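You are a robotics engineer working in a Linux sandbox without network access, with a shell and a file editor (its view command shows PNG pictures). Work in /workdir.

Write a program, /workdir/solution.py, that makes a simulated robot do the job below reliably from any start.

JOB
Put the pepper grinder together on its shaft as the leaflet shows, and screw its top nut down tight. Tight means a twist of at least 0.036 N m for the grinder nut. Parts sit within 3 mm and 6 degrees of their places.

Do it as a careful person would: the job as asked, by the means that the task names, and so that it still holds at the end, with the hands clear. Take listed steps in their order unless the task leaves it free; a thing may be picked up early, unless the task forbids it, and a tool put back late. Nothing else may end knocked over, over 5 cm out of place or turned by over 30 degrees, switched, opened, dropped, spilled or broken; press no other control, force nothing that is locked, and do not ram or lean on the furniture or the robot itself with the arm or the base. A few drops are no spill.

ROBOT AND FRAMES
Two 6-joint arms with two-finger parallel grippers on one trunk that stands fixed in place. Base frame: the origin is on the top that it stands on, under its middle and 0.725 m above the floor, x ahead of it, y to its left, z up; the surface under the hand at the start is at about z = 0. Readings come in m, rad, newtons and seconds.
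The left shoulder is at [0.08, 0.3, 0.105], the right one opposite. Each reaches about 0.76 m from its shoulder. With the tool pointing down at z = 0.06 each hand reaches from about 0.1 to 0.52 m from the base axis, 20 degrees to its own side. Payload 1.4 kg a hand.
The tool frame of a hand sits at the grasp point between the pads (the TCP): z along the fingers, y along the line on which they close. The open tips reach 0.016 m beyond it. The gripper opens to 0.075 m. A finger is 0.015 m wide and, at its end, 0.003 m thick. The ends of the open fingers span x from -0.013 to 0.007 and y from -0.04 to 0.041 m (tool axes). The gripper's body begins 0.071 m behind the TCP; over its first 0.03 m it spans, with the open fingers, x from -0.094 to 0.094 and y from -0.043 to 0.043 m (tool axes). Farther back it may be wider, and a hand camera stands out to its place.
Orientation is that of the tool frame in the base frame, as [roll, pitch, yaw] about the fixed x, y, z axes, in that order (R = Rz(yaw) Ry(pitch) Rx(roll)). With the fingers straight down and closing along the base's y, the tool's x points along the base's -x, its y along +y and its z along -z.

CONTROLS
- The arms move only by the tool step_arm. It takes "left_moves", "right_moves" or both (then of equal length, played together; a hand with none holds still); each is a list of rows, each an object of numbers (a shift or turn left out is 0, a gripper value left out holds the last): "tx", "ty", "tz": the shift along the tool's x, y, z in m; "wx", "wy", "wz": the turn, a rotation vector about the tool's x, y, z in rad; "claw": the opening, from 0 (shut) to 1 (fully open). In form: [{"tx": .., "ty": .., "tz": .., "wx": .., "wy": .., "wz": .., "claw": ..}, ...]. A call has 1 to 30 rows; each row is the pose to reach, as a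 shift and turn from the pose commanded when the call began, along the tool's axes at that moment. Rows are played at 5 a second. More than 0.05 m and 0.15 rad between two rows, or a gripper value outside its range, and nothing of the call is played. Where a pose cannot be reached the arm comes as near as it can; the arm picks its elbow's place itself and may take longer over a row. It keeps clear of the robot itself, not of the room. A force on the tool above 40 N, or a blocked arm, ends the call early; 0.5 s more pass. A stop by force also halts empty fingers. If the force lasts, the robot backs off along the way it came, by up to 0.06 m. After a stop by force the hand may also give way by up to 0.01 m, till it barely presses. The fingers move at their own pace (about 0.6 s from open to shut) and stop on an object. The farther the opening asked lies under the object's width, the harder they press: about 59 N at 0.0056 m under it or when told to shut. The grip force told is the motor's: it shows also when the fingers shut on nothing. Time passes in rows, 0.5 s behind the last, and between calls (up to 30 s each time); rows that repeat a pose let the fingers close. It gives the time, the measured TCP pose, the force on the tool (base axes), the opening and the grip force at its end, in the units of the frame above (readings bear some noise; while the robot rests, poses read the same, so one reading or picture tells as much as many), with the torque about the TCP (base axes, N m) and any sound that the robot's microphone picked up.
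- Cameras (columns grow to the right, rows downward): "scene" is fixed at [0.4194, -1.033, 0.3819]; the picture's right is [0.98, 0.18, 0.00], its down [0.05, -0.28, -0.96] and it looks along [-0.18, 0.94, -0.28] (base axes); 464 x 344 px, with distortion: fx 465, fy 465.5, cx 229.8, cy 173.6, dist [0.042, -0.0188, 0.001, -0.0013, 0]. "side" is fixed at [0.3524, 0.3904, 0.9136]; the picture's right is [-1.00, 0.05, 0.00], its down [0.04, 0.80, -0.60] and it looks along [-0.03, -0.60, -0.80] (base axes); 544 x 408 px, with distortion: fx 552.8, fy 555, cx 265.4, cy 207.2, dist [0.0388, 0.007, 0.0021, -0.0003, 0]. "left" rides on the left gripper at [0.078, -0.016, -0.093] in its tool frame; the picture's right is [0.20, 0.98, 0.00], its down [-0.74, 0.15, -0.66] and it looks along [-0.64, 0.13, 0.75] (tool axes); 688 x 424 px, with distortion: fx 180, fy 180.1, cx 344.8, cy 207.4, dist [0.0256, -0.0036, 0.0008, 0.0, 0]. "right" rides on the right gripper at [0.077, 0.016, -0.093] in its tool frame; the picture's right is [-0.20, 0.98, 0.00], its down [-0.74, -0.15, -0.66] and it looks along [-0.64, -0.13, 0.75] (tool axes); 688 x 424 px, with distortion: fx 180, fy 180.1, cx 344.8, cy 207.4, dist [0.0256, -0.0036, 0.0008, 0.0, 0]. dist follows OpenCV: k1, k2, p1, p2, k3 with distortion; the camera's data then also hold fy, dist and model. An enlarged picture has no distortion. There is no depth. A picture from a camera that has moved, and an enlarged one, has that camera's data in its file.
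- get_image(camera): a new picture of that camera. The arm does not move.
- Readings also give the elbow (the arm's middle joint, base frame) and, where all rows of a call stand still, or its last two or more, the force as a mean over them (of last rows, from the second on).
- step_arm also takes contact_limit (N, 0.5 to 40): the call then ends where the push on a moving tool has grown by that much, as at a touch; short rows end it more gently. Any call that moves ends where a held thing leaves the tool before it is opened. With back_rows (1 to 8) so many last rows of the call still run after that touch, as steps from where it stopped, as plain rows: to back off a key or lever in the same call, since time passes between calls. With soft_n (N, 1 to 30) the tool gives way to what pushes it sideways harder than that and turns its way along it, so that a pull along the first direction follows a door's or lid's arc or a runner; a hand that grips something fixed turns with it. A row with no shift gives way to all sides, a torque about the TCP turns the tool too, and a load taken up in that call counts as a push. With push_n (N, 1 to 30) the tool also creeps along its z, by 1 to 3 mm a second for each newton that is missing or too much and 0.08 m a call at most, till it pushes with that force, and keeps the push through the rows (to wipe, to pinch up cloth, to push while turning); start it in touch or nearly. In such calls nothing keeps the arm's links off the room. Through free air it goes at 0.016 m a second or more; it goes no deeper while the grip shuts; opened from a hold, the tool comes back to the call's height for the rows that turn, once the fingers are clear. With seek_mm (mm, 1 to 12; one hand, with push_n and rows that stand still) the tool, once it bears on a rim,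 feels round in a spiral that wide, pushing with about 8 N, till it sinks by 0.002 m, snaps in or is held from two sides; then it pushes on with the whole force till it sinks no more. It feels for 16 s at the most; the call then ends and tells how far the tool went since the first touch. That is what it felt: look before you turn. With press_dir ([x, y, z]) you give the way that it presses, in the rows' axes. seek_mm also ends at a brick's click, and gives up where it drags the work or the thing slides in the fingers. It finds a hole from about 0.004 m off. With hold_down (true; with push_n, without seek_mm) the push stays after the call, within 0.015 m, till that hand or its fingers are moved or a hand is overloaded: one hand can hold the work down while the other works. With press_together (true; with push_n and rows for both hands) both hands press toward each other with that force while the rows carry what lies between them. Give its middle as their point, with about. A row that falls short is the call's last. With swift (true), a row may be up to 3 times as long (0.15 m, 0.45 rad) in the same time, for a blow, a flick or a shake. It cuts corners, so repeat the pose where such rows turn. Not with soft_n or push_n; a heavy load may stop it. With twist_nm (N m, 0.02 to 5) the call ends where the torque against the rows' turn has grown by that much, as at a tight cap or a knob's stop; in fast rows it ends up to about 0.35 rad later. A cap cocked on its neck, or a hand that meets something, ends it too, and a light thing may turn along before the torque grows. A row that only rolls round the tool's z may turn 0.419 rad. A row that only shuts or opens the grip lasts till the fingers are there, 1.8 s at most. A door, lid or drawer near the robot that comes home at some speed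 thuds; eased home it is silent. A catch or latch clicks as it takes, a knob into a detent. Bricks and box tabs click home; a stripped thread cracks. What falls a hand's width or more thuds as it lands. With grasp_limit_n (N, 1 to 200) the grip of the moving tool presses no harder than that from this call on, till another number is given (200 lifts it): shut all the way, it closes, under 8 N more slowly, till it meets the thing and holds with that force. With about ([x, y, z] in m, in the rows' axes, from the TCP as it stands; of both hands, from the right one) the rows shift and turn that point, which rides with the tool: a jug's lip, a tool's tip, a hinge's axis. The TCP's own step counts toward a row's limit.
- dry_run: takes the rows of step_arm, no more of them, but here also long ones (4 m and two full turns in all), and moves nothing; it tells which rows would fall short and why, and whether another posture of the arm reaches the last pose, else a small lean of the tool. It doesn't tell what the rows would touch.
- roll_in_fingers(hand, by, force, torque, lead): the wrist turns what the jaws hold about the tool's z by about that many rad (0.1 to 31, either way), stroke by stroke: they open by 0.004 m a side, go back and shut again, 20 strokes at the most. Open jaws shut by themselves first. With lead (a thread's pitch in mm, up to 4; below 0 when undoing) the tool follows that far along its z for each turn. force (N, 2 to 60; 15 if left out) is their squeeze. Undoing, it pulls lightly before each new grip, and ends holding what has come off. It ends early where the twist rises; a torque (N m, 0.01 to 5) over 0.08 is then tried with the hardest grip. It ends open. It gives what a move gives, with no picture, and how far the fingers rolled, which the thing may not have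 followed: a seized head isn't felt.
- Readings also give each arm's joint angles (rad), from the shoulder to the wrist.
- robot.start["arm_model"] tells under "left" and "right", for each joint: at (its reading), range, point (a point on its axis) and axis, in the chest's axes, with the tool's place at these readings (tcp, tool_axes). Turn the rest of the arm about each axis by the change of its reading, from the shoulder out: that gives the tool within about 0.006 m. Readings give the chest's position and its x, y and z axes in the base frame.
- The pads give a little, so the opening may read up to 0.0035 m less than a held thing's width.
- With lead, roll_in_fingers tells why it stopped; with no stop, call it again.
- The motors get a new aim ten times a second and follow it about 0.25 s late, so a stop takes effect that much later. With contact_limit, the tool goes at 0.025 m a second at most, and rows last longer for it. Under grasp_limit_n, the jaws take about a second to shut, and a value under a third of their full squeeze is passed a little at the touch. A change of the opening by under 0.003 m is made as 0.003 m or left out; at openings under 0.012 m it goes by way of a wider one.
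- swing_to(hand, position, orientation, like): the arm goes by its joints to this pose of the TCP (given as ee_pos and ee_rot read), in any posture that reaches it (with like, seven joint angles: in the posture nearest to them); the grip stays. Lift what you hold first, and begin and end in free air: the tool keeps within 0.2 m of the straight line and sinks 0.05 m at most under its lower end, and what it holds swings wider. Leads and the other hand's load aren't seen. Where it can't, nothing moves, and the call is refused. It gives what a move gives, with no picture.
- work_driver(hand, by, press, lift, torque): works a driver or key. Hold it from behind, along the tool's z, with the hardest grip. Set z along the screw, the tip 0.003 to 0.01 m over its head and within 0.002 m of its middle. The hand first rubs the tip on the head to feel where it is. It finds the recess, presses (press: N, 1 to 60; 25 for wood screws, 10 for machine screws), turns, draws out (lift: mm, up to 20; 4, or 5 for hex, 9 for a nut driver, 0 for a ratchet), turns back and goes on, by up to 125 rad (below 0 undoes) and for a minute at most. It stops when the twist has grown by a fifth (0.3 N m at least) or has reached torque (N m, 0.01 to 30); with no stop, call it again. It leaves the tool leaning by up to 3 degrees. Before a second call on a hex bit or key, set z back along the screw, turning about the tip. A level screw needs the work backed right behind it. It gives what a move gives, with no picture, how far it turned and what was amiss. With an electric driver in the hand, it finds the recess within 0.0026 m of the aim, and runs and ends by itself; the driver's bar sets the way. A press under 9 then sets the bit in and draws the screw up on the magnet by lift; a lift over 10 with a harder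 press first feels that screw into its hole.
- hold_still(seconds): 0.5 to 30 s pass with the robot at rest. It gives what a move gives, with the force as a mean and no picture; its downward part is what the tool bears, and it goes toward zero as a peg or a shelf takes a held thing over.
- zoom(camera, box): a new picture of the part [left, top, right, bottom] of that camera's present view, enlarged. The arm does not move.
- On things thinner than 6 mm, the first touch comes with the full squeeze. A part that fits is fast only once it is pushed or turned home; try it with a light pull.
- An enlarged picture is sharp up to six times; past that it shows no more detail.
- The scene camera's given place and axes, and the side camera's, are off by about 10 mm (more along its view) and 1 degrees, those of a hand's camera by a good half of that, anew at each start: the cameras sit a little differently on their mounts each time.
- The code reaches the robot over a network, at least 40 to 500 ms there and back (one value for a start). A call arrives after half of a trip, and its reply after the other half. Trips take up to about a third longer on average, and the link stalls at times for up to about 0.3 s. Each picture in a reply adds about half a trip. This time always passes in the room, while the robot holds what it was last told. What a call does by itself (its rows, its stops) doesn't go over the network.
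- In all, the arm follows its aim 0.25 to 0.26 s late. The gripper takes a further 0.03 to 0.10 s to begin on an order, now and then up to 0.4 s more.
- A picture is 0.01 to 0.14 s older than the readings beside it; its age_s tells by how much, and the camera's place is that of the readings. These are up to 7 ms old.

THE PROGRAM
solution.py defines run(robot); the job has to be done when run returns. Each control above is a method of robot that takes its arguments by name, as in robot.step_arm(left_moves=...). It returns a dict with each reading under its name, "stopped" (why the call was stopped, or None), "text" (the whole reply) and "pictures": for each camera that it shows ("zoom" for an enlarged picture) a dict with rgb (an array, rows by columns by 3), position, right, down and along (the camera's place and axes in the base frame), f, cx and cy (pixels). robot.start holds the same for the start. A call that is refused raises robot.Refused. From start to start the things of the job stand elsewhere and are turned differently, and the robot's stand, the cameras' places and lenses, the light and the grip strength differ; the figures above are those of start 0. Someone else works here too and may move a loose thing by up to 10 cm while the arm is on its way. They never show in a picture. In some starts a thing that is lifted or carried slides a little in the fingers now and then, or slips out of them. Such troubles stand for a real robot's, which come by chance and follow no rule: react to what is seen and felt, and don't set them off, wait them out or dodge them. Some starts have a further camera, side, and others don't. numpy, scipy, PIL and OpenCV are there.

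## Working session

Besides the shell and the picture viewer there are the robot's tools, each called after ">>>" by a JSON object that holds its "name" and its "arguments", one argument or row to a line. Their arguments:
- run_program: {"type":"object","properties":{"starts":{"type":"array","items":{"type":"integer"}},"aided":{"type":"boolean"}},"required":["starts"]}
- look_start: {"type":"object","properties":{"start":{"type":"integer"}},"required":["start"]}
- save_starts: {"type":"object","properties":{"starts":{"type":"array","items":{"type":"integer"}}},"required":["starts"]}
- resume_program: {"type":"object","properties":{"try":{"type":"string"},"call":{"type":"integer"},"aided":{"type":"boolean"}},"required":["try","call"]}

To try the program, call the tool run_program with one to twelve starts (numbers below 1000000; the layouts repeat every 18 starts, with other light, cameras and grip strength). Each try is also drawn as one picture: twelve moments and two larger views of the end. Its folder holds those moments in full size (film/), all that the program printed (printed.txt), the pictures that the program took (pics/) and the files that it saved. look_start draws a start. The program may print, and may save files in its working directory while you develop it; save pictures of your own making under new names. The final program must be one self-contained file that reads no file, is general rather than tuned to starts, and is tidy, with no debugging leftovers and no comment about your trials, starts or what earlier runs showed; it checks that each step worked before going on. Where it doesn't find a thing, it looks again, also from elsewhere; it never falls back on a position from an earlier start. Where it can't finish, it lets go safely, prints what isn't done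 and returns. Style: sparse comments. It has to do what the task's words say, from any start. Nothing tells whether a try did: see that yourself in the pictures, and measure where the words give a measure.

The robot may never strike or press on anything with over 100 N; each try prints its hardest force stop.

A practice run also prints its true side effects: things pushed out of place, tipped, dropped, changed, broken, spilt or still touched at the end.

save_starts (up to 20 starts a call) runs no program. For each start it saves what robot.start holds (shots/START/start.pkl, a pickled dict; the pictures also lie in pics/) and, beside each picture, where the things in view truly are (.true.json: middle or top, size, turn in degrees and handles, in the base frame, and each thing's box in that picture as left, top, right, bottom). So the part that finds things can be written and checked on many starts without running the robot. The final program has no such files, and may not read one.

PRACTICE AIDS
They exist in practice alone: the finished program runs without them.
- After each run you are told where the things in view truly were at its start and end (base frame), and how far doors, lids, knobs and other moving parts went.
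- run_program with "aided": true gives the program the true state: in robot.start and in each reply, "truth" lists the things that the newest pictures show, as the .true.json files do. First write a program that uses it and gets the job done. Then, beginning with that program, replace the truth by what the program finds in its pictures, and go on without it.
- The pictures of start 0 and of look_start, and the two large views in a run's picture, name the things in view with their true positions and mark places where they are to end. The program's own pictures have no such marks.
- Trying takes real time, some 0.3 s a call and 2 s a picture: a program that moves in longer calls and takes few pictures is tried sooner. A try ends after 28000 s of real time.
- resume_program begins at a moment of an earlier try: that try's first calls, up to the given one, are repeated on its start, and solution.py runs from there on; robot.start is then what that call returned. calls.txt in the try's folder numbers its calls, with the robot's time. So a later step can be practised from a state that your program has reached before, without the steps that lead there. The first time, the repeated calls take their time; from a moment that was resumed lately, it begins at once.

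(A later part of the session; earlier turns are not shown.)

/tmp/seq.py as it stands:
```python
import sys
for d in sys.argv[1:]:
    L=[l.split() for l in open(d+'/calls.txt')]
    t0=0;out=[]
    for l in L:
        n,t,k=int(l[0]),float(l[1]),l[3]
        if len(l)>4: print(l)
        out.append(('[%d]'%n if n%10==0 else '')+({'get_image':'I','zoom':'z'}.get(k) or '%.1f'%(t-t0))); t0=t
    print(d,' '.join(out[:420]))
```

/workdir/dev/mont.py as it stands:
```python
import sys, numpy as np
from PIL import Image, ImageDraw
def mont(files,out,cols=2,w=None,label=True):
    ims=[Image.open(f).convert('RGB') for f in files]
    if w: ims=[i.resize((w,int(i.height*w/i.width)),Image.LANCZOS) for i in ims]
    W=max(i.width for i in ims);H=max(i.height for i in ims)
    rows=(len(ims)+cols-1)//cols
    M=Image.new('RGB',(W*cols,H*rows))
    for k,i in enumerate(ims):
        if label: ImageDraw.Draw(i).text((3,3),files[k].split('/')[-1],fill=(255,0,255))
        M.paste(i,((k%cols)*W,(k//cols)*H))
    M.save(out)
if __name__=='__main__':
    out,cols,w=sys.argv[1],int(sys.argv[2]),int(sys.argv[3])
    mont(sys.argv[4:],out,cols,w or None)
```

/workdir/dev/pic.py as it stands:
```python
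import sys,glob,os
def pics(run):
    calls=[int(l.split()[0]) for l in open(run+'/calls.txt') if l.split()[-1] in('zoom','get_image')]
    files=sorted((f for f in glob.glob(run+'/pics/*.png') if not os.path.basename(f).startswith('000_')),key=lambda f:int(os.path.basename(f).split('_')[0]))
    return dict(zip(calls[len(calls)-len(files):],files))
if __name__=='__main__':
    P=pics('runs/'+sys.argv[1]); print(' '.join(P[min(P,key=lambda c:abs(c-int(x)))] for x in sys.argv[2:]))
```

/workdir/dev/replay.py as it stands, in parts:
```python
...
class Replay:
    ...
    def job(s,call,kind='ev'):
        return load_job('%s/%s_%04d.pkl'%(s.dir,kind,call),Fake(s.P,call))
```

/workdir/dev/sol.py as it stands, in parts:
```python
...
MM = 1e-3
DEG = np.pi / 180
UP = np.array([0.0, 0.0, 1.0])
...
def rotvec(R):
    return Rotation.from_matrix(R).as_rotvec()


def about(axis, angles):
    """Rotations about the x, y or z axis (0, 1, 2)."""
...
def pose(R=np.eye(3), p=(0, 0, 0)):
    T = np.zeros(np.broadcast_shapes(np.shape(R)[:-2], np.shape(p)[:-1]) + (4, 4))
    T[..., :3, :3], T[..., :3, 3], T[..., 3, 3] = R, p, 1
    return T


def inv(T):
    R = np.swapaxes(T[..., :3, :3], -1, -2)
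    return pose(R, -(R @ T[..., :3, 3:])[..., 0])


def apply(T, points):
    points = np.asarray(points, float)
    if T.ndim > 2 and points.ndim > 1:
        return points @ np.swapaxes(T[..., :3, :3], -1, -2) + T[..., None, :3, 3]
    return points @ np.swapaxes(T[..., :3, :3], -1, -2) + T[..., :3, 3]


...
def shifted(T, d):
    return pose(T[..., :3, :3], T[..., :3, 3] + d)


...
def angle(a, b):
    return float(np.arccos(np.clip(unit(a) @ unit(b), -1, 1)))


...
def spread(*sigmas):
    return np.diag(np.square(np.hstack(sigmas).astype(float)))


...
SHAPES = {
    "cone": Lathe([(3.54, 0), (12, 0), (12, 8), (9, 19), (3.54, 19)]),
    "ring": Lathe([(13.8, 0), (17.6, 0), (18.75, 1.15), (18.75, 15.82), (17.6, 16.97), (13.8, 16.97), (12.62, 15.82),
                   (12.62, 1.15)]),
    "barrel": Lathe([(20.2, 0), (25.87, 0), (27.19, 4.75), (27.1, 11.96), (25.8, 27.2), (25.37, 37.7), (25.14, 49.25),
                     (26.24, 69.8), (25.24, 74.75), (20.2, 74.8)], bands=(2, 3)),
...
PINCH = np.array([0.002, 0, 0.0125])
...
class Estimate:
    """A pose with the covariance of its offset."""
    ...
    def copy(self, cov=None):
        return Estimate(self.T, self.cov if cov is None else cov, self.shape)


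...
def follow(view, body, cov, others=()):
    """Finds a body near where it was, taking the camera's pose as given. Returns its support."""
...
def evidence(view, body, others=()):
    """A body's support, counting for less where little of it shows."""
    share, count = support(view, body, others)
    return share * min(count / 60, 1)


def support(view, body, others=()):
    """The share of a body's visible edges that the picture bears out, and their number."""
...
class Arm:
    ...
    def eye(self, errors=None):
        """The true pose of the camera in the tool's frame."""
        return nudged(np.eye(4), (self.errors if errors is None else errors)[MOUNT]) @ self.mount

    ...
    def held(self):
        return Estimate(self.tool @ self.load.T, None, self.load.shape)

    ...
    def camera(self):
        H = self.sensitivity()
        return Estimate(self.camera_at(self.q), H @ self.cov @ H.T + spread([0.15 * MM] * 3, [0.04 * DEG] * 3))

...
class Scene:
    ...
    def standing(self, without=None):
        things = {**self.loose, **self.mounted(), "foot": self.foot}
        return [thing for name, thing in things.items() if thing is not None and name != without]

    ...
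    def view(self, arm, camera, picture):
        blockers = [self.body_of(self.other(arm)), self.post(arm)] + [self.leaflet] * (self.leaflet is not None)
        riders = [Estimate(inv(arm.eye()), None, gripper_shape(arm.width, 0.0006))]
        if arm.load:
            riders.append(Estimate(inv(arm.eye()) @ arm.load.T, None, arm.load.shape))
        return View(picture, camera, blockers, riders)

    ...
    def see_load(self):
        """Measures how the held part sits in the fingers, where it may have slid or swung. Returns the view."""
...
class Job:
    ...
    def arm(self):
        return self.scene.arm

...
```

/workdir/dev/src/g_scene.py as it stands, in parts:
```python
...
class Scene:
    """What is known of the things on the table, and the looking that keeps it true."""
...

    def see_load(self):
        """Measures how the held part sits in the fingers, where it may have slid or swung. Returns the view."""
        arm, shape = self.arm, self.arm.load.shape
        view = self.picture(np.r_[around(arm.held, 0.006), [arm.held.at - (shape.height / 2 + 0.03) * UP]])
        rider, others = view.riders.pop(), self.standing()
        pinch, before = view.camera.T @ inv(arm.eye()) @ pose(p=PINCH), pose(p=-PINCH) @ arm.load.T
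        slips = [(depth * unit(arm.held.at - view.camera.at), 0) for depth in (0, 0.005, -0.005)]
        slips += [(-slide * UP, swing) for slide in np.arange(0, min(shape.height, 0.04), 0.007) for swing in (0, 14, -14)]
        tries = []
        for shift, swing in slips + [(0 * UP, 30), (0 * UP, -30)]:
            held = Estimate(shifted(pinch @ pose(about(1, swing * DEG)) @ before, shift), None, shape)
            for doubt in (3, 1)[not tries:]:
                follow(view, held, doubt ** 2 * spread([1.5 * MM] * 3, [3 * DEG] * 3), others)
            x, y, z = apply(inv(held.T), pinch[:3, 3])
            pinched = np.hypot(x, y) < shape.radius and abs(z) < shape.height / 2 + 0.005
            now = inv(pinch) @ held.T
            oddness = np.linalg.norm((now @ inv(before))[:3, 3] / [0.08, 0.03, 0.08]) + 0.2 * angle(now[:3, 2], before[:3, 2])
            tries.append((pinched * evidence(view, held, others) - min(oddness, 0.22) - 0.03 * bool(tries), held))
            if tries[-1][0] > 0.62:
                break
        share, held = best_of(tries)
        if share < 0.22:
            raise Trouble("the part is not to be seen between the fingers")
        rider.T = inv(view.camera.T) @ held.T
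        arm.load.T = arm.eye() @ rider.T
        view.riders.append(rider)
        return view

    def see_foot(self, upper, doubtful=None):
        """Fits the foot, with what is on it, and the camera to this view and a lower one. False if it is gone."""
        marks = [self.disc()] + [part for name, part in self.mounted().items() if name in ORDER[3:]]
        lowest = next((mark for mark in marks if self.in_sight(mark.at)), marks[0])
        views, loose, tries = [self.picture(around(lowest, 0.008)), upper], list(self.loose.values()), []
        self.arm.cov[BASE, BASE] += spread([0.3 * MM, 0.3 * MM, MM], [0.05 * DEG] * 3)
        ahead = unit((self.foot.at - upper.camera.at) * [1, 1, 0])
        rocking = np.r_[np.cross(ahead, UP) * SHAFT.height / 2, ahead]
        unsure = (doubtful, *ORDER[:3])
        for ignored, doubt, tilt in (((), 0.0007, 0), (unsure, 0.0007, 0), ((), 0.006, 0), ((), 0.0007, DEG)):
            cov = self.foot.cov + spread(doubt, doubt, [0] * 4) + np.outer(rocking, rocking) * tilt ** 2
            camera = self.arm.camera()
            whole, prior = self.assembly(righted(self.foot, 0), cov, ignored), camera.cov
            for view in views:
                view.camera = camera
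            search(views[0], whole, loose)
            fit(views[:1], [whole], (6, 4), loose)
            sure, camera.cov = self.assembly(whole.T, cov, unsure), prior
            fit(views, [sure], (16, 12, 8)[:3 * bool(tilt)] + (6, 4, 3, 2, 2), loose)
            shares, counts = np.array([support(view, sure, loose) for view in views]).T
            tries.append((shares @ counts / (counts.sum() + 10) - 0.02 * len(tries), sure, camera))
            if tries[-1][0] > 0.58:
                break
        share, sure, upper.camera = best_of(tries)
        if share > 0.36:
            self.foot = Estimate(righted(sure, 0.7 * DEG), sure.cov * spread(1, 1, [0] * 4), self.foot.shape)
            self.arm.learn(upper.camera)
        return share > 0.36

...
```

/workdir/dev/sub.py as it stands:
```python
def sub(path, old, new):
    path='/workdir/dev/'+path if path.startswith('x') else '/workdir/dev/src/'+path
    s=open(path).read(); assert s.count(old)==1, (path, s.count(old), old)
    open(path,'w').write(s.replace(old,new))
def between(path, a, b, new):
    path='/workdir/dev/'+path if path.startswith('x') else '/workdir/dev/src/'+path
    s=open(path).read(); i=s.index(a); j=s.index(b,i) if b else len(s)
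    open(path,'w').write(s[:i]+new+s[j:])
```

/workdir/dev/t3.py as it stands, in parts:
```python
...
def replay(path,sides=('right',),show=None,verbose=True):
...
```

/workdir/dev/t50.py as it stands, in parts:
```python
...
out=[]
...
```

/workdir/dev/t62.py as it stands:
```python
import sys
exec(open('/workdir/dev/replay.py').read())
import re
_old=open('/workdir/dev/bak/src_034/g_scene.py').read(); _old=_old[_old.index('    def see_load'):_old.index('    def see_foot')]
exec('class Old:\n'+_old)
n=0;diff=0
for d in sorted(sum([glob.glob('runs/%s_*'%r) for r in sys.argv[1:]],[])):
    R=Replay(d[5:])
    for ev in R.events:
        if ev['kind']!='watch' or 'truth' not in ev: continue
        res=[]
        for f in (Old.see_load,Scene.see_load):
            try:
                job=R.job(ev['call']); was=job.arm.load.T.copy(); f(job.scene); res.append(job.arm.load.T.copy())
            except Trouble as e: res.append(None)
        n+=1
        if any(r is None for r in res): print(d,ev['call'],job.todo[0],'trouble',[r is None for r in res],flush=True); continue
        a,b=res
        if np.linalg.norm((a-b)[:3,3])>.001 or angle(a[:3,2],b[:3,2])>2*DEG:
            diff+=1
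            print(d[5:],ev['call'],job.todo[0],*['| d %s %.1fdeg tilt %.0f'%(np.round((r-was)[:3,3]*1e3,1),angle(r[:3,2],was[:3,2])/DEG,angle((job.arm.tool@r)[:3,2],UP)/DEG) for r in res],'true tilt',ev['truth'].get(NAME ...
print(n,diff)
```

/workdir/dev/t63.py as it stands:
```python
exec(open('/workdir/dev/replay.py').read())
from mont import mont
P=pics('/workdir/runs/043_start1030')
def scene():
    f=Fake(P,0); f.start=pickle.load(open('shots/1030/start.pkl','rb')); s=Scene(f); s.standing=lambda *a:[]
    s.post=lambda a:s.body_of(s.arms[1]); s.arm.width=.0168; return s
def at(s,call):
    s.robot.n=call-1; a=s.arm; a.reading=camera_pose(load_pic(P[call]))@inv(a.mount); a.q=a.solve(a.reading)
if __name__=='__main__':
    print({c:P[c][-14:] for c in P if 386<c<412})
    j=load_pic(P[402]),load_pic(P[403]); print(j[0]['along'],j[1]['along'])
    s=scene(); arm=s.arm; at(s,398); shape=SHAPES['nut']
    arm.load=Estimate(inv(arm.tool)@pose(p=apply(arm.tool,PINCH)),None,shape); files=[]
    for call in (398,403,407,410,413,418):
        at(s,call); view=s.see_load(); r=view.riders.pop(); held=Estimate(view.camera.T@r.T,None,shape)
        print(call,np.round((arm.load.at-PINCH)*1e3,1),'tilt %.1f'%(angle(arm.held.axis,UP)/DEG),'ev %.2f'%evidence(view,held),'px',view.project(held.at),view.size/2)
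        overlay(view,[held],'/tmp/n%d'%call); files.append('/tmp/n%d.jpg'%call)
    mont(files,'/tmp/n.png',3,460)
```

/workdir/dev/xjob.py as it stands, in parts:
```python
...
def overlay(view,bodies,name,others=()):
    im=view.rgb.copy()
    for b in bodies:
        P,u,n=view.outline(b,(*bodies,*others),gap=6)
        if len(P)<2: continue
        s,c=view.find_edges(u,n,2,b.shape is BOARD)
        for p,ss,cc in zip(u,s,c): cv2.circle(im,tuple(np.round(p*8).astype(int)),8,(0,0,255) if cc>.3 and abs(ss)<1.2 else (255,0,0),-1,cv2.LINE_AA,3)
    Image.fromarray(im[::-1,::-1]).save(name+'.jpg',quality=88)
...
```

```bash
cd /workdir; cat dev/xjob.py; echo -----; cat dev/t60.py; echo ----; ls runs | awk -F_ '{print $1}' | sort | uniq -c | tail -28; du -sh runs; df -h /workdir | tail -1
```

```text
# ---- dev only
import pickle, time, traceback
from PIL import Image
NAMES={'cone':'grinding cone','ring':'grinding ring','barrel':'grinder barrel','guide':'shaft guide','collar':'drive collar','head':'grinder head','nut':'grinder nut','foot':'grinder foot'}
np.set_printoptions(precision=2,suppress=True,linewidth=200)
LOG=open('log.txt','w')
def log(*a): print(*a,file=LOG,flush=True)
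class Spy:
    def __init__(s,robot):
        s.r=robot; s.start=robot.start; s.Refused=robot.Refused; s.truth={t['name']:t for t in robot.start.get('truth',[])}; s.n=0; s.tag=''; s.last=robot.start; s.keep={}; s.lastmove=''
    def __getattr__(s,name):
        f=getattr(s.r,name)
        def g(**kw):
            r=f(**kw); s.n+=1
            for t in r.get('truth') or []:
                o=s.truth.get(t['name'])
                if o and np.linalg.norm(np.subtract(o['centre'],t['centre']))>.006 and t['name']!=s.tag: log('   MOVED',s.n,t['name'],o['centre'],t['centre'],t.get('tilt'))
                s.truth[t['name']]=t
            if name=='step_arm': s.lastmove=r['text']
            if 'clock' in r: s.last=r
            if r.get('stopped') and 'torque grew' not in r['stopped']: log('   STOP',s.n,r['stopped'][:110])
            if 'sound' in r.get('text',''): log('   SOUND',s.n,[l for l in r['text'].split('\n') if 'sound' in l])
            return r
        return g
    def save(s): pickle.dump(dict(truth=s.truth,**s.keep),open('data.pkl','wb'))
def pack(v):
    pk=lambda e:(e.T,(e.shape.centres,e.shape.radii) if isinstance(e.shape,Balls) else None)
    return dict(jpg=cv2.imencode('.png',v.rgb)[1],f=v.f,c=v.c,bulge=v.bulge,T=v.camera.T,cov=v.camera.cov,riders=[(r.T,(r.shape.pieces[1].corners[:,1].min()+.0002)*2) for r in v.riders],blockers=[pk(b) for b in v.blockers])
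def unpack(d):
    v=View(dict(rgb=cv2.imdecode(d['jpg'],1),f=d['f'][0],fy=d['f'][1],cx=d['c'][0]+.5,cy=d['c'][1]+.5),Estimate(d['T'],d['cov']),[Estimate(T,None,Balls(*b) if b else SHEET) for T,b in d['blockers']],[Estimate(T,None,gripper_shape(w,.0006)) for T,w in d['riders']])
    v.bulge=d['bulge']; return v
def overlay(view,bodies,name,others=()):
    im=view.rgb.copy()
    for b in bodies:
        P,u,n=view.outline(b,(*bodies,*others),gap=6)
        if len(P)<2: continue
        s,c=view.find_edges(u,n,2,b.shape is BOARD)
        for p,ss,cc in zip(u,s,c): cv2.circle(im,tuple(np.round(p*8).astype(int)),8,(0,0,255) if cc>.3 and abs(ss)<1.2 else (255,0,0),-1,cv2.LINE_AA,3)
    Image.fromarray(im[::-1,::-1]).save(name+'.jpg',quality=88)
def to_mine(truth,board):
    b=truth['grinder board']; B=pose(about(2,b['yaw']*DEG),b['centre'][:2]+[0])
    if board.T[:3,0]@B[:3,0]<0: B=B@pose(about(2,np.pi))
    return board.T@inv(B)
def fixed_zoom(robot,cam,P,k=6):
    p=robot.start['pictures'].get(cam)
    if p is None: return
    u=View(p,Estimate(camera_pose(p))).project(np.array(P)); size=np.array(p['rgb'].shape[1::-1]); h=size/k/2; u=np.clip(u,h,size-h)
    r=robot.zoom(camera=cam,box=[int(round(x)) for x in np.r_[u-h,u+h]]); Image.fromarray(r['pictures']['zoom']['rgb']).save(f'f_{robot.n:03d}_{robot.tag}_{cam}.jpg')
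-----
import re,glob,sys,numpy as np
num=r'-?\d+\.?\d*'
for f in sorted(sum([glob.glob(f'runs/{r}_*/log.txt') for r in sys.argv[1:]],[])):
    name=''
    for l in open(f):
        m=re.search(r'== step (\w+)',l)
        if m: name=m[1]
        m=re.search(r'^\s*(\d+)\s+watch \[(.*?)\] true \[(.*?)\] tilt \[(.*?)\] (\S+) load (\S+) d\[(.*?)\] (\S+)deg',l)
        if not m: continue
        v=lambda s:np.array([float(x) for x in s.split()])
        est,tr,ti,d=v(m[2]),v(m[3]),v(m[4]),v(m[7]); tt=float(m[5]) if m[5]!='None' else np.nan
        bad=abs(np.linalg.norm(ti)-tt)>5 or np.linalg.norm(est-tr)>4
        if bad or float(m[8])>6 or np.linalg.norm(d)>2.5:
            print(f[5:-8],m[1],name,'BAD' if bad else '   ','lift',est[2],'err',np.round(est-tr,0),'tilt %.0f/%s'%(np.linalg.norm(ti),m[5]),m[6],'d',d,m[8])
----
      1 012
     12 016
      8 017
      2 018
      6 019
      8 020
      1 021
      1 022
      2 023
      1 024
      1 025
      8 026
      8 028
      8 029
      8 030
      8 031
      1 032
      8 033
      9 034
      9 035
      3 036
      1 037
      1 038
      1 039
      1 040
      1 041
      4 042
      9 043
7.2G	runs
/dev/vda        252G  9.2G   72G  12% /
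```

```bash
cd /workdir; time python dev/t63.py
```

```text
{390: '/430_right.png', 391: 's/431_zoom.png', 393: 's/433_zoom.png', 398: 's/439_zoom.png', 402: '/443_right.png', 403: 's/444_zoom.png', 404: 's/445_zoom.png', 407: 's/448_zoom.png', 408: 's/449_zoom.png', 410: 's/451_zoom.png', 411: 's/452_zoom.png'}
[0.3993, 0.9161, -0.0362] [0.3991, 0.9162, -0.0362]
398 [-0.  -0.2 -0.1] tilt 1.1 ev 0.60 px [327.57 289.91] [344. 210.]
403 [ 1.7  0.4 -1.4] tilt 2.7 ev 0.51 px [332.13 286.67] [344. 210.]
407 [ 1.6  0.3 -1.3] tilt 1.5 ev 0.53 px [329.28 291.83] [344. 210.]
410 [ 1.5  0.3 -1.2] tilt 1.6 ev 0.51 px [329.52 291.79] [344. 210.]
413 [ 1.4  0.1 -1.1] tilt 2.7 ev 0.51 px [330.52 292.08] [344. 210.]
418 [ 1.8  0.3 -1.5] tilt 2.8 ev 0.53 px [303.14 296.53] [344. 210.]
real	0m13.024s
user	0m11.707s
sys	0m1.496s
```

```bash
cd /workdir; cat > /tmp/e1.py <<'EOF'
exec(open('/workdir/dev/sub.py').read())
sub('g_scene.py','''pose(p=-PINCH) @ arm.load.T
        slips = [(depth''','''pose(p=-PINCH) @ arm.load.T
        # The fingers keep the part midway between them.
        before[1, 3], axes = 0, np.kron(np.eye(2), pinch[:3, :3])
        slips = [(depth''')
sub('g_scene.py','''            held = Estimate(shifted(pinch @ pose(about(1, swing * DEG)) @ before, shift), None, shape)
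            for doubt in (3, 1)[not tries:]:
                follow(view, held, doubt ** 2 * spread([1.5 * MM] * 3, [3 * DEG] * 3), others)
''','''            held = Estimate(pinch @ pose(about(1, swing * DEG), shift @ pinch[:3, :3] * [1, 0, 1]) @ before, None, shape)
            for doubt in (3, 1)[not tries:]:
                play = spread(np.array([1.5 * doubt, 0.6, 1.5 * doubt]) * MM, [3 * doubt * DEG] * 3)
                follow(view, held, axes @ play @ axes.T, others)
''')
EOF
python /tmp/e1.py
cat > dev/t64.py <<'EOF'
"""chained replay of the 1030 nut pictures with perturbed starts: old vs new see_load"""
src=open('/workdir/dev/t63.py').read(); exec(src[:src.index("if __name__")])
_old=open('/workdir/dev/bak/src_043/g_scene.py').read(); _old=_old[_old.index('    def see_load'):_old.index('    def see_foot')]
exec('class Old:\n'+_old)
calls=[c for c in sorted(P) if 396<c<680 and 'zoom' in P[c] and not (c-1 in P and 'zoom' in P[c-1])]
print(len(calls),calls)
f=dict(old=Old.see_load,new=Scene.see_load)[sys.argv[1]]
rng=np.random.default_rng(1)
for trial in range(3):
    s=scene(); arm=s.arm; at(s,398); shape=SHAPES['nut']
    arm.load=Estimate(inv(arm.tool)@pose(p=apply(arm.tool,PINCH+rng.normal(0,.0007,3))),None,shape); out=[]
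    for call in calls[:30]:
        at(s,call)
        try: view=f(s)
        except Trouble: out.append([np.nan]*4); continue
        out.append([*(arm.load.at-PINCH)*1e3,angle(arm.held.axis,UP)/DEG])
    print(np.round(np.array(out).T,1),flush=True)
EOF
(time python dev/t64.py old > /tmp/o.txt) 2>&1 | grep real & (time python dev/t64.py new > /tmp/n.txt) 2>&1 | grep real; wait; cat /tmp/o.txt; tail -n +2 /tmp/n.txt
```

```text
real	2m52.782s
real	2m53.449s
50 [398, 403, 407, 410, 413, 418, 426, 432, 438, 445, 449, 454, 460, 469, 474, 482, 487, 492, 498, 502, 507, 512, 516, 523, 528, 535, 540, 546, 554, 560, 564, 570, 577, 583, 590, 596, 601, 605, 614, 623, 631, 635, 640, 647, 650, 653, 658, 665, 670, 677]
[[-0.   1.7  1.6  1.5  1.4  1.8  2.1  2.2  2.3  2.3  2.8  2.4  2.7  2.4  2.5  2.3  2.9  2.3  2.2  2.3  2.4  2.2  2.6  2.5  2.1  2.4  2.3  2.4  1.8  2. ]
 [-0.2  0.4  0.3  0.4  0.1  0.3  3.7  3.8  3.7  3.7  3.9  3.7  3.9  3.8  3.8  3.7  3.9  3.7  3.7  3.7  3.8  3.6  3.7  3.8  3.6  3.7  3.7  3.7  3.5  3.5]
 [-0.  -1.4 -1.3 -1.2 -1.1 -1.5 -2.1 -2.2 -2.2 -2.2 -2.6 -2.3 -2.5 -2.3 -2.4 -2.2 -2.6 -2.2 -2.1 -2.2 -2.3 -2.1 -2.3 -2.3 -1.9 -2.3 -2.2 -2.2 -1.9 -2. ]
 [ 1.1  2.7  1.5  1.5  2.6  2.9  3.2  2.   2.5  1.7  0.4  3.8  0.5  3.7  1.8  1.9  1.   4.1  1.6  2.4  1.   1.7  1.2  1.7  2.9  2.   2.   2.   2.5  1.7]]
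[[-0.1  1.7  1.6  1.5  1.4  1.8  2.1  2.2  2.3  2.3  2.8  2.4  2.7  2.4  2.5  2.3  2.9  2.2  2.2  2.3  2.4  2.2  2.6  2.5  2.1  2.4  2.3  2.3  1.8  2. ]
 [-0.2  0.4  0.3  0.3  0.1  0.3  3.7  3.7  3.7  3.8  3.9  3.7  3.9  3.8  3.8  3.7  3.9  3.6  3.7  3.7  3.7  3.6  3.7  3.8  3.7  3.7  3.7  3.7  3.5  3.5]
 [-0.  -1.4 -1.3 -1.2 -1.1 -1.5 -2.1 -2.2 -2.2 -2.3 -2.6 -2.3 -2.5 -2.3 -2.4 -2.2 -2.6 -2.1 -2.1 -2.2 -2.3 -2.2 -2.3 -2.3 -1.9 -2.3 -2.2 -2.2 -1.9 -2. ]
 [ 1.1  2.7  1.5  1.5  2.6  2.8  3.2  2.   2.5  1.6  0.4  3.8  0.6  3.6  1.8  1.9  1.   4.4  1.6  2.4  1.   1.7  1.2  1.7  3.   2.   2.1  2.   2.5  1.7]]
[[-0.   1.7  1.6  1.5  1.4  1.8  2.1  2.2  2.3  2.3  2.8  2.3  2.7  2.4  2.5  2.3  2.9  2.2  2.2  2.3  2.4  2.2  2.6  2.5  2.1  2.4  2.3  2.3  1.8  2. ]
 [-0.2  0.4  0.3  0.4  0.1  0.3  3.7  3.7  3.7  3.8  3.9  3.7  3.9  3.8  3.8  3.7  3.9  3.6  3.7  3.7  3.7  3.6  3.7  3.8  3.7  3.7  3.7  3.7  3.5  3.5]
 [-0.  -1.4 -1.3 -1.2 -1.1 -1.5 -2.1 -2.2 -2.2 -2.3 -2.6 -2.3 -2.5 -2.3 -2.4 -2.3 -2.6 -2.1 -2.1 -2.2 -2.3 -2.2 -2.3 -2.3 -1.9 -2.3 -2.2 -2.2 -1.9 -2. ]
 [ 1.1  2.7  1.5  1.5  2.6  2.9  3.2  2.1  2.5  1.6  0.5  3.8  0.5  3.6  1.8  1.9  1.   4.4  1.6  2.4  1.1  1.7  1.2  1.7  2.9  2.   2.1  2.   2.5  1.7]]
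[[-0.   1.6  1.6  1.7  1.5  1.8  1.9  1.9  0.1  1.7  1.4  0.3  1.6  1.3  1.5  1.7  1.5  0.5  1.3  0.3  1.6  1.7  1.3  1.7  1.6  1.4  1.6  0.2  0.2  1.8]
 [-0.2  0.4  0.3  0.4  0.1  0.2 -0.1  0.3 -0.3  0.2 -0.2 -0.4 -0.2 -0.3  0.1  0.2  0.1 -0.4 -0.2 -0.3  0.1  0.3  0.1  0.2  0.2 -0.2  0.2 -0.3 -0.3  0.3]
 [-0.  -1.4 -1.3 -1.4 -1.2 -1.5 -1.6 -1.6  0.3 -1.3 -0.9  0.3 -1.1 -0.8 -1.1 -1.3 -1.1  0.1 -0.9  0.4 -1.2 -1.4 -1.1 -1.3 -1.4 -1.4 -1.4  0.2  0.5 -1.5]
 [ 1.1  2.6  1.5  1.4  2.6  2.9  3.9  2.7  5.   2.1  1.9  4.2  2.   4.2  2.6  2.2  2.2  4.   2.   3.   2.   2.2  3.9  2.3  4.3  4.4  3.4  4.1  2.2  2.2]]
[[-0.1  1.7  1.6  1.7  1.5  1.8  1.9  1.9  0.2  1.7  1.5  1.3  1.8  1.3  1.5  1.9  1.5  0.7  1.5  0.3  1.6  1.7  1.3  1.9  1.6  1.4  1.6  0.5  1.6  1.7]
 [-0.2  0.3  0.3  0.4  0.1  0.3 -0.1  0.3 -0.3  0.2  0.2 -0.1  0.4 -0.4  0.2  0.3 -0.2 -0.4 -0.2 -0.3  0.1  0.3  0.   0.3  0.2 -0.2  0.2 -0.2  0.2  0.2]
 [-0.  -1.4 -1.3 -1.4 -1.2 -1.5 -1.6 -1.6  0.3 -1.3 -1.4 -1.2 -1.5 -0.8 -1.2 -1.6 -1.  -0.1 -1.1  0.4 -1.2 -1.4 -1.  -1.6 -1.5 -1.3 -1.4 -0.2 -1.3 -1.5]
 [ 1.1  2.6  1.5  1.4  2.6  2.9  3.9  2.7  4.9  2.1  4.   6.3  2.3  4.2  2.6  2.3  2.2  4.   1.8  3.   2.   2.2  3.7  2.4  4.2  4.5  3.4  4.5  2.5  3.1]]
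[[-0.1  1.6  1.6  1.7  1.5  1.8  1.9  1.9  1.9  1.6  1.3  0.4  1.6  1.2  1.5  1.6  1.5  0.8  0.2  0.2  1.7  1.7  1.2  1.7  1.6  1.4  1.6  0.4  0.2  1.5]
 [-0.2  0.4  0.3  0.4  0.2  0.2 -0.1  0.3 -0.1  0.2  0.  -0.4 -0.2 -0.4  0.2  0.2 -0.2 -0.4 -0.3 -0.3  0.2  0.3  0.1  0.2  0.2 -0.2  0.2 -0.3 -0.3  0.2]
 [-0.  -1.4 -1.3 -1.4 -1.2 -1.5 -1.6 -1.6 -1.6 -1.3 -0.9  0.3 -1.2 -0.7 -1.2 -1.3 -1.  -0.2  0.5  0.5 -1.3 -1.4 -1.1 -1.4 -1.4 -1.4 -1.4  0.2  0.5 -1.3]
 [ 1.1  2.7  1.5  1.4  2.5  2.9  3.9  2.8  4.1  2.1  2.3  4.1  2.   4.2  2.6  2.2  2.2  4.   2.   3.   2.   2.2  4.4  2.3  4.3  4.5  3.4  3.1  2.1  2.6]]
```

```bash
cd /workdir; python dev/t63.py | tail -6
```

```text
398 [-0.  -0.2 -0.1] tilt 1.1 ev 0.60 px [327.55 289.91] [344. 210.]
403 [ 1.6 -0.2 -1.2] tilt 2.8 ev 0.50 px [327.56 287.3 ] [344. 210.]
407 [ 1.6  0.3 -1.3] tilt 1.5 ev 0.53 px [329.09 291.91] [344. 210.]
410 [ 1.7  0.4 -1.4] tilt 1.4 ev 0.51 px [329.83 291.56] [344. 210.]
413 [ 1.5  0.2 -1.2] tilt 2.5 ev 0.51 px [330.8  291.89] [344. 210.]
418 [ 1.8  0.2 -1.5] tilt 2.9 ev 0.53 px [303.08 296.56] [344. 210.]
```

View /tmp/n.png

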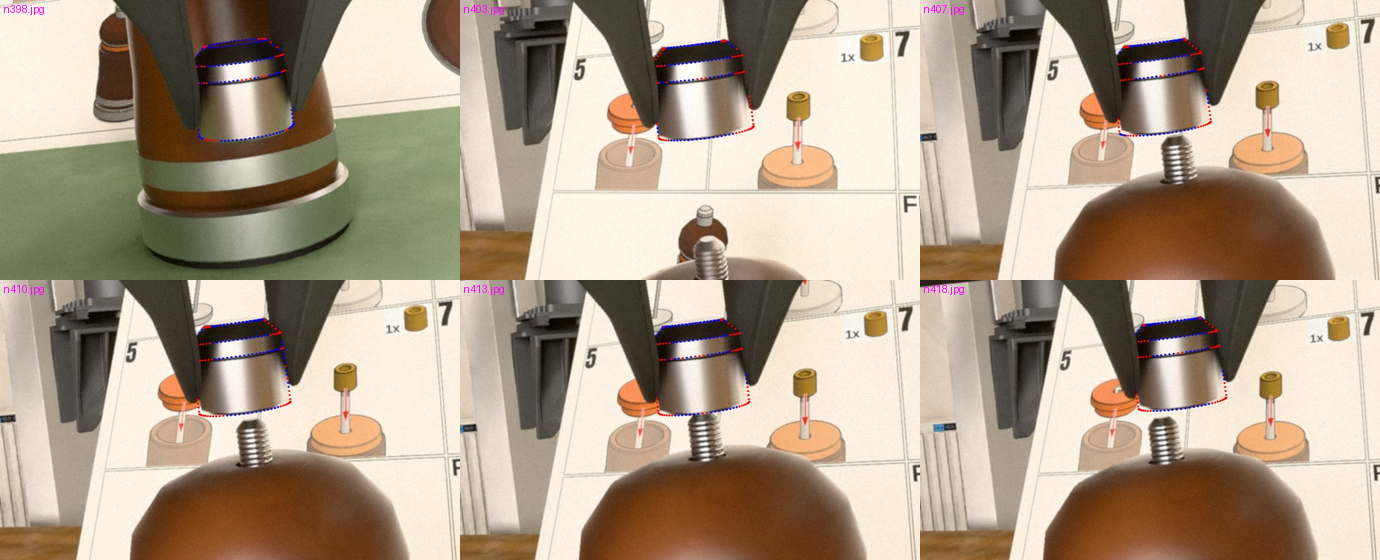

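```bash
cd /workdir; cat > dev/t65.py <<'EOF'
src=open('/workdir/dev/t63.py').read(); exec(src[:src.index("if __name")])
calls=[c for c in sorted(P) if 396<c<680 and 'zoom' in P[c] and not (c-1 in P and 'zoom' in P[c-1])]
s=scene(); arm=s.arm; at(s,398); shape=SHAPES['nut']
arm.load=Estimate(inv(arm.tool)@pose(p=apply(arm.tool,PINCH)),None,shape); s.see_load(); T0=arm.load.T.copy(); out=[]
for call in calls[1:16]:
    at(s,call); arm.load.T=T0.copy(); view=s.see_load(); r=view.riders.pop()
    out.append([evidence(view,Estimate(view.camera.T@T,None,shape)) for T in (inv(arm.eye())@T0,r.T)])
print(np.array(out).T)
EOF
python dev/t65.py; grep -n "watch" dev/xrun.py | head; sed -n '/def watch/,/^def /p' dev/xrun.py | head -30
```

```text
[[0.46 0.46 0.46 0.44 0.45 0.46 0.45 0.46 0.43 0.43 0.46 0.41 0.42 0.42 0.44]
 [0.5  0.53 0.51 0.51 0.54 0.51 0.54 0.49 0.53 0.51 0.49 0.52 0.52 0.52 0.53]]
78:    if not LAST.get('watching'): L('  ',LAST['load'])
82:    if not LAST.get('watching'): L('  ',LAST['seen'])
86:    close_event(); LAST['watching']=0; n=s.todo[0]; off=(s.arm.held.at-s.scene.seat(n)[:3,3])*1e3; a,b=(CTX['robot'].truth.get(NAMES[k],{}).get('centre',[np.nan]*3) for k in (n,'foot'))
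87:    L('  watch',np.round(off,1),'true',np.round((np.array(a)-b)*1e3-[0,0,(s.scene.seat(n)[2,3]-s.scene.foot.at[2])*1e3],0),'tilt',np.round(s.arm.held.axis[:2]/DEG,1),CTX['robot'].truth.get(NAMES[n],{}).get('tilt'),LAST['load'],LAST['seen'])
88:wrap(Job,'watch',_w,lambda s:(event('watch'),LAST.update(watching=1)))
108:        log('      ',' | '.join(l for l in CTX['robot'].lastmove.split('\n') if not l.startswith(s.scene.other(s.arm).side) and not l.startswith('chest'))[:400]); LAST.update(watching=0); raise
```

```bash
cd /workdir; sed -i 's#bak/src_034#bak/src_043#' dev/t62.py; (timeout 560 python dev/t62.py 030 036 > /tmp/a.txt 2>&1 &) ; timeout 560 python dev/t62.py 028 033 > /tmp/b.txt 2>&1; sleep 5; cat /tmp/a.txt /tmp/b.txt
```

```text
030_start217 313 cone | d [-2.8  1.  -1.6] 1.5deg tilt 2 | d [-2.9  5.9 -1.5] 1.5deg tilt 2 true tilt 18
030_start226 170 cone | d [ 0.3  0.1 -0.3] 0.2deg tilt 0 | d [-0.1 -0.  -0.2] 2.1deg tilt 2 true tilt 2
258 2
028_start107 106 cone | d [-5.9 -2.3  6.7] 0.4deg tilt 1 | d [ 0.8  0.3 -0.9] 0.3deg tilt 1 true tilt 5
033_start246 159 cone | d [-0.1 -0.1  0.6] 2.6deg tilt 3 | d [-0.4 -0.2  0.6] 0.6deg tilt 1 true tilt 1
426 2
```

```bash
cd /workdir; grep -E "^\s*(9[0-9]|1[01][0-9]) " runs/028_start107/log.txt | grep -E "watch|load" | cut -c1-170; echo; grep -E "^\s*(29[0-9]|3[012][0-9]) " runs/030_start217/log.txt | grep -E "watch|load" | cut -c1-170
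```

```text
  91   watch [ -1.1   0.8 122.5] true [ -1.   2. 122.] tilt [0.3 0.6] 1 load 0.51/27 d[-0.  0.  0.] 0.1deg foot 0.70/590 0.73/109 d[ 0.9 -0. ] cam[-0.4  0.3 -1.6]
  99   watch [ -6.   -8.1 125.2] true [  0.   1. 124.] tilt [1.2 4.2] 1 load 0.52/27 d[ 6.9  2.5 -7. ] 3.7deg foot 0.71/581 0.70/108 d[ 0.3 -0.4] cam[-0.3  0.3  0.8]
 103   watch [  0.4  -0.5 124.1] true [  6.   9. 124.] tilt [0.2 0.1] 4 load 0.40/27 d[-0.5 -0.2  0.5] 0.2deg foot 0.69/452 0.71/132 d[0.2 0.4] cam[ 0.1 -0.3 -0.1]
 108   watch [  7.8  10.2 123.4] true [  8.  11. 123.] tilt [-0.5 -1.2] 5 load 0.49/27 d[-5.9 -2.3  6.7] 0.4deg foot 0.71/400 0.58/136 d[0.4 0.4] cam[-0.1 -0.2  0.6]
 113   watch [  0.4  -0.  123.2] true [  2.   2. 123.] tilt [ 0.1 -0.5] 4 load 0.53/27 d[-0.  0. -0.] 0.3deg foot 0.65/479 0.75/119 d[-0.2  0. ] cam[ 0.1 -0.1 -0.8]
 116   watch [  2.4   2.4 121.5] true [  4.   4. 122.] tilt [-0.6 -1.3] 4 load 0.52/27 d[ 0.1  0.  -0.2] 0.1deg foot 0.70/455 0.75/116 d[-0.4 -0.3] cam[ 0.3  0.1 -0.4]

 301    load 0.64/27 d[ 0.1 -0.4 -0.4] 0.2deg
 301 == step cone right load missing [] clock 493 real 611 cpu 118
 307   watch [  3.2  -6.1 132. ] true [  2.   0. 143.] tilt [13. 12.] 0 load 0.63/27 d[ 9.9 -5.5  6.4] 17.7deg foot 0.67/485 0.73/63 d[-0.1 -0.6] cam[0.2 0.2 1.2]
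 315   watch [ -1.5   0.8 127.4] true [ -4.   4. 135.] tilt [-1.2 -1.3] 18 load 0.62/27 d[-2.8  1.  -1.6] 1.5deg foot 0.78/171 0.70/143 d[0.5 0.3] cam[-0.5 -0.2  0.1]
 320   watch [ -4.2   3.9 127.6] true [ -3.   4. 131.] tilt [-1.3 -1.3] 16 load 0.60/27 d[-3.3  4.7 -1.8] 1.7deg foot 0.79/196 0.69/142 d[ 0.4 -0.3] cam[-0.2  0.2 -0.2]
 328   watch [ -0.2  -1.2 128.4] true [  1.   0. 128.] tilt [-10.7  -9.7] 15 load 0.58/27 d[-3.8 -0.2 -3. ] 14.4deg foot 0.73/189 0.70/141 d[-0.2 -0.1] cam[ 0.2  0.1 -0.3
```

```bash
cd /workdir; cat runs/043_start1026/printed.txt | head; cat dev/seq.py; wc -l runs/043_start1026/calls.txt; grep -c get_image runs/043_start1026/calls.txt; grep -n get_image runs/043_start1026/calls.txt | cut -d: -f1 | tr '\n' ' '
```

```text
Setback: the foot is not where it was
The grinder is put together and its nut is tight.
import sys
d,a,b=sys.argv[1],int(sys.argv[2]),int(sys.argv[3])
t0=0;out=[]
for l in (l.split() for l in open('/workdir/runs/'+d+'/calls.txt')):
    n,t,k=int(l[0]),float(l[1]),l[3]
    out.append(('[%d]'%n if n%10==0 else '')+({'get_image':'I','zoom':'z'}.get(k) or '%.1f'%(t-t0))); t0=t
print(d,' '.join(out[a:b]))
591 runs/043_start1026/calls.txt
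49
4 6 8 10 12 15 17 20 23 27 31 35 39 42 47 51 54 58 61 65 70 74 80 94 126 135 147 186 194 206 249 256 268 297 304 317 336 343 355 392 394 396 400 402 408 420 442 448 587 
```

```bash
cd /workdir; cat > dev/t66.py <<'EOF'
"""list the tries of see_load at given events: RUN:call ..."""
import sys
exec(open('/workdir/dev/replay.py').read())
from mont import mont
_b=best_of; files=[]
for a in sys.argv[1:]:
    run,call=a.split(':'); R=Replay(run); ev=min((e['call'] for e in R.events if e['kind']=='watch'),key=lambda c:abs(c-int(call)+1.5)); job=R.job(ev); got=[]
    def best_of(t): got.append(t); return _b(t)
    arm=job.arm; was=arm.load.at-PINCH; view=job.scene.see_load(); r=view.riders.pop()
    print(a,ev,'was',was*1e3); seen=[]
    for k,(sc,h) in sorted(enumerate(got[-1]),key=lambda t:-t[1][0]):
        p=(arm.eye()@inv(view.camera.T)@h.T)[:3,3]-PINCH
        if any(np.linalg.norm(p-q)<.001 for q in seen) or len(seen)>3: continue
        seen.append(p); print('   ',k,'%.2f ev %.2f'%(sc,evidence(view,h,job.scene.standing())),p*1e3,'tilt %.0f'%(angle(h.axis,UP)/DEG))
    overlay(view,[_b(got[-1])[1]],'/tmp/q%d'%len(files)); files.append('/tmp/q%d.jpg'%len(files))
mont(files,'/tmp/q.png',3,460)
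EOF
python dev/t66.py 028_start107:99 028_start107:103 028_start107:108 028_start107:113 030_start217:307 030_start227:96 036_start1008:95
```

```text
028_start107:99 97 was [-0.69  0.46 -2.17]
    0 0.46 ev 0.47 [-0.75  0.44 -2.1 ] tilt 1
    6 0.41 ev 0.47 [-1.26  0.05 -0.69] tilt 4
    10 0.19 ev 0.31 [ 1.27  1.05 -1.2 ] tilt 15
    4 0.15 ev 0.30 [ 2.64  1.38 -2.9 ] tilt 14
028_start107:103 101 was [ 6.2   2.95 -9.12]
    2 0.45 ev 0.49 [ 5.41  2.66 -8.24] tilt 0
    0 0.29 ev 0.33 [ 5.8   1.02 -8.69] tilt 0
    1 0.29 ev 0.45 [-0.64  0.37 -1.39] tilt 0
    9 0.14 ev 0.24 [ 4.23  0.87 -5.89] tilt 5
028_start107:108 106 was [ 5.71  2.78 -8.62]
    2 0.42 ev 0.48 [ 6.54  3.07 -9.55] tilt 1
    6 0.30 ev 0.43 [ 0.17  0.61 -2.36] tilt 1
    3 0.29 ev 0.41 [ 1.36  1.06 -3.73] tilt 1
    0 0.25 ev 0.29 [ 6.43  1.23 -9.45] tilt 1
028_start107:113 111 was [-0.21  0.51 -1.97]
    0 0.51 ev 0.53 [-0.25  0.53 -1.97] tilt 1
    10 0.21 ev 0.34 [ 3.17  1.36 -3.92] tilt 9
    12 0.09 ev 0.21 [-1.75  0.08 -0.22] tilt 20
    8 0.08 ev 0.20 [ 2.01  0.55 -2.99] tilt 17
030_start217:307 305 was [-0.16 -0.08 -2.51]
    0 0.54 ev 0.54 [-0.24 -0.1  -2.44] tilt 0
    7 0.18 ev 0.30 [ 1.02 -0.37  0.35] tilt 14
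    8 0.12 ev 0.24 [-0.23  0.47 -5.98] tilt 13
    11 0.09 ev 0.23 [-2.73 -0.54 -2.76] tilt 18
030_start227:96 94 was [-0.82 -0.12 -2.05]
    0 0.52 ev 0.53 [-0.69 -0.18 -2.23] tilt 0
    7 0.35 ev 0.54 [ 4.95  1.23 -6.44] tilt 15
    4 0.32 ev 0.49 [ 4.11  1.02 -4.39] tilt 16
    2 0.30 ev 0.39 [ 2.1   0.12 -5.55] tilt 0
036_start1008:95 93 was [-1.73  0.17 -1.93]
    0 0.42 ev 0.43 [-1.67  0.21 -1.96] tilt 1
    6 0.32 ev 0.38 [-2.66  0.51 -1.  ] tilt 4
    9 0.21 ev 0.34 [-5.87 -1.55  2.55] tilt 3
    11 0.06 ev 0.14 [-0.26 -0.59 -1.8 ] tilt 7
```

View /tmp/q.png

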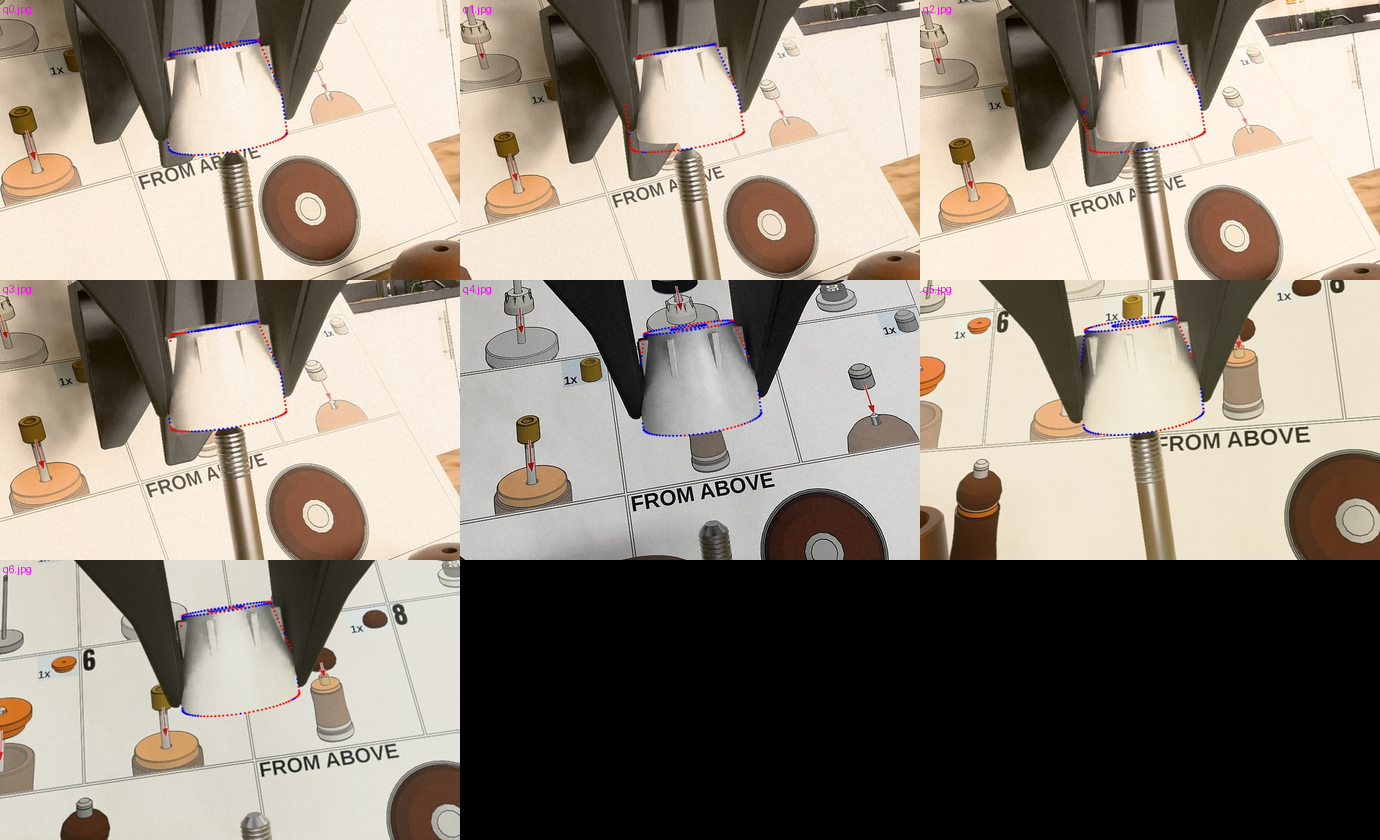

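```bash
cd /workdir; cat > /tmp/t67.py <<'EOF'
import sys
exec(open('/workdir/dev/replay.py').read())
_b=best_of; R=Replay('028_start107'); job=R.job(101); got=[]
def best_of(t): got.append(t); return _b(t)
arm=job.arm; before=pose(p=-PINCH)@arm.load.T; before[1,3]=0; view=job.scene.see_load(); view.riders.pop()
pinch=view.camera.T @ inv(arm.eye()) @ pose(p=PINCH)
for sc,h in got[-1][:4]:
    now=inv(pinch)@h.T; D=now@inv(before); print('%.2f %.2f'%(sc,evidence(view,h,job.scene.standing())),D[:3,3]*1e3,rotvec(D[:3,:3])/DEG,now[:3,3]*1e3,now[:3,2],support(view,h,job.scene.standing()))
EOF
python /tmp/t67.py; grep -n "def edges" -A 32 dev/src/b_shapes.py | sed -n 1,45p
```

```text
0.29 0.33 [-0.39  0.91  0.44] [0.28 0.05 0.58] [ 5.8   1.02 -8.69] [-0.75  0.01 -0.66] (0.3263133431941301, 188)
0.29 0.45 [-6.83 -0.2   7.72] [ 2.11 -0.07  2.16] [-0.64  0.37 -1.39] [-0.75  0.01 -0.66] (0.45240180281350933, 159)
0.45 0.49 [-0.57 -0.17  0.58] [11.27 -0.21  9.92] [ 5.41  2.66 -8.24] [-0.75  0.01 -0.66] (0.48741538799160705, 238)
0.39 0.49 [-0.79  2.03  0.88] [ 2.45 -0.06  2.18] [ 5.4   2.65 -8.22] [-0.75  0.01 -0.66] (0.48871994630741444, 238)
47:    def edges(self, eye, gap):
48-        """Points, tangents and outward normals (zero on creases) of the edges seen from eye."""
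49-        rho, facing = np.hypot(eye[0], eye[1]) + 1e-9, np.arctan2(eye[1], eye[0])
50-        (r, z), (nr, nz) = self.profile.T, self.normal.T
51-        limb = (nr * r + nz * (z - eye[2])) / (rho * np.where(np.abs(nr) < 1e-9, 1e-9, nr))
52-        counts = np.where(r > 0, np.maximum(np.round(2 * np.pi * r / gap), 8), 0).astype(int)
53-        i = np.repeat(np.arange(len(r)), counts)
54-        a = np.hstack([(np.arange(n) + 0.5) * 2 * np.pi / max(n, 1) for n in counts])
55-        front = [nr[k] * (rho * np.cos(a) - r[k]) + nz[k] * (eye[2] - z[k]) > 0 for k in (i - 1, i)]
56-        rim = (front[0] != front[1]) & (self.bend[i] > 0)
57-        keep = rim | (front[0] & front[1] & self.crease[i])
58-        i, a, rim = i[keep], a[keep], rim[keep]
59-        sides = np.flatnonzero((nr > 0.05) & (np.abs(limb) < 1) & (r + self.step[:, 0] / 2 > 0))
60-        counts = np.round(np.linalg.norm(self.step[sides], axis=1) / gap).astype(int)
61-        j = np.tile(np.repeat(sides, counts), 2)
62-        along = np.tile(np.hstack([(np.arange(n) + 0.5) / max(n, 1) for n in counts] + [[]]), 2)
63-        b = np.arccos(limb[j]) * np.repeat([1, -1], len(j) // 2)
64-
65-        def spun(rz, turn):
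66-            return np.c_[rz[:, :1] * np.c_[np.cos(turn + facing), np.sin(turn + facing)], rz[:, 1]]
67-
68-        points = np.r_[spun(self.profile[i], a), spun(self.profile[j] + along[:, None] * self.step[j], b)]
69-        tangents = np.r_[spun(np.tile([1.0, 0], (len(i), 1)), a + np.pi / 2), spun(unit(self.step[j]), b)]
70-        outward = np.r_[spun((self.normal[i] + self.normal[i - 1]) * rim[:, None], a), spun(self.normal[j], b)]
71-        seen = ~self.hides(points, eye)
72-        return points[seen], tangents[seen], outward[seen]
73-
74-
75-class Hull:
76-    """A convex body, given by its corners."""
77-
78-    def __init__(self, corners):
79-        self.corners = np.array(corners, float)
--
97:    def edges(self, eye, gap):
98-        front = self.faces[..., :3] @ eye + self.faces[..., 3] > 0
99-        rim = np.flatnonzero(front[:, 0] != front[:, 1])
100-        span = self.ends[:, 1] - self.ends[:, 0]
101-        counts = np.round(np.linalg.norm(span[rim], axis=1) / gap).astype(int)
102-        i = np.repeat(rim, counts)
103-        along = np.hstack([(np.arange(n) + 0.5) / max(n, 1) for n in counts] + [[]])
104-        return self.ends[i, 0] + along[:, None] * span[i], unit(span[i]), self.faces[i, :, :3].sum(1)
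105-
106-
107-class Placed:
```

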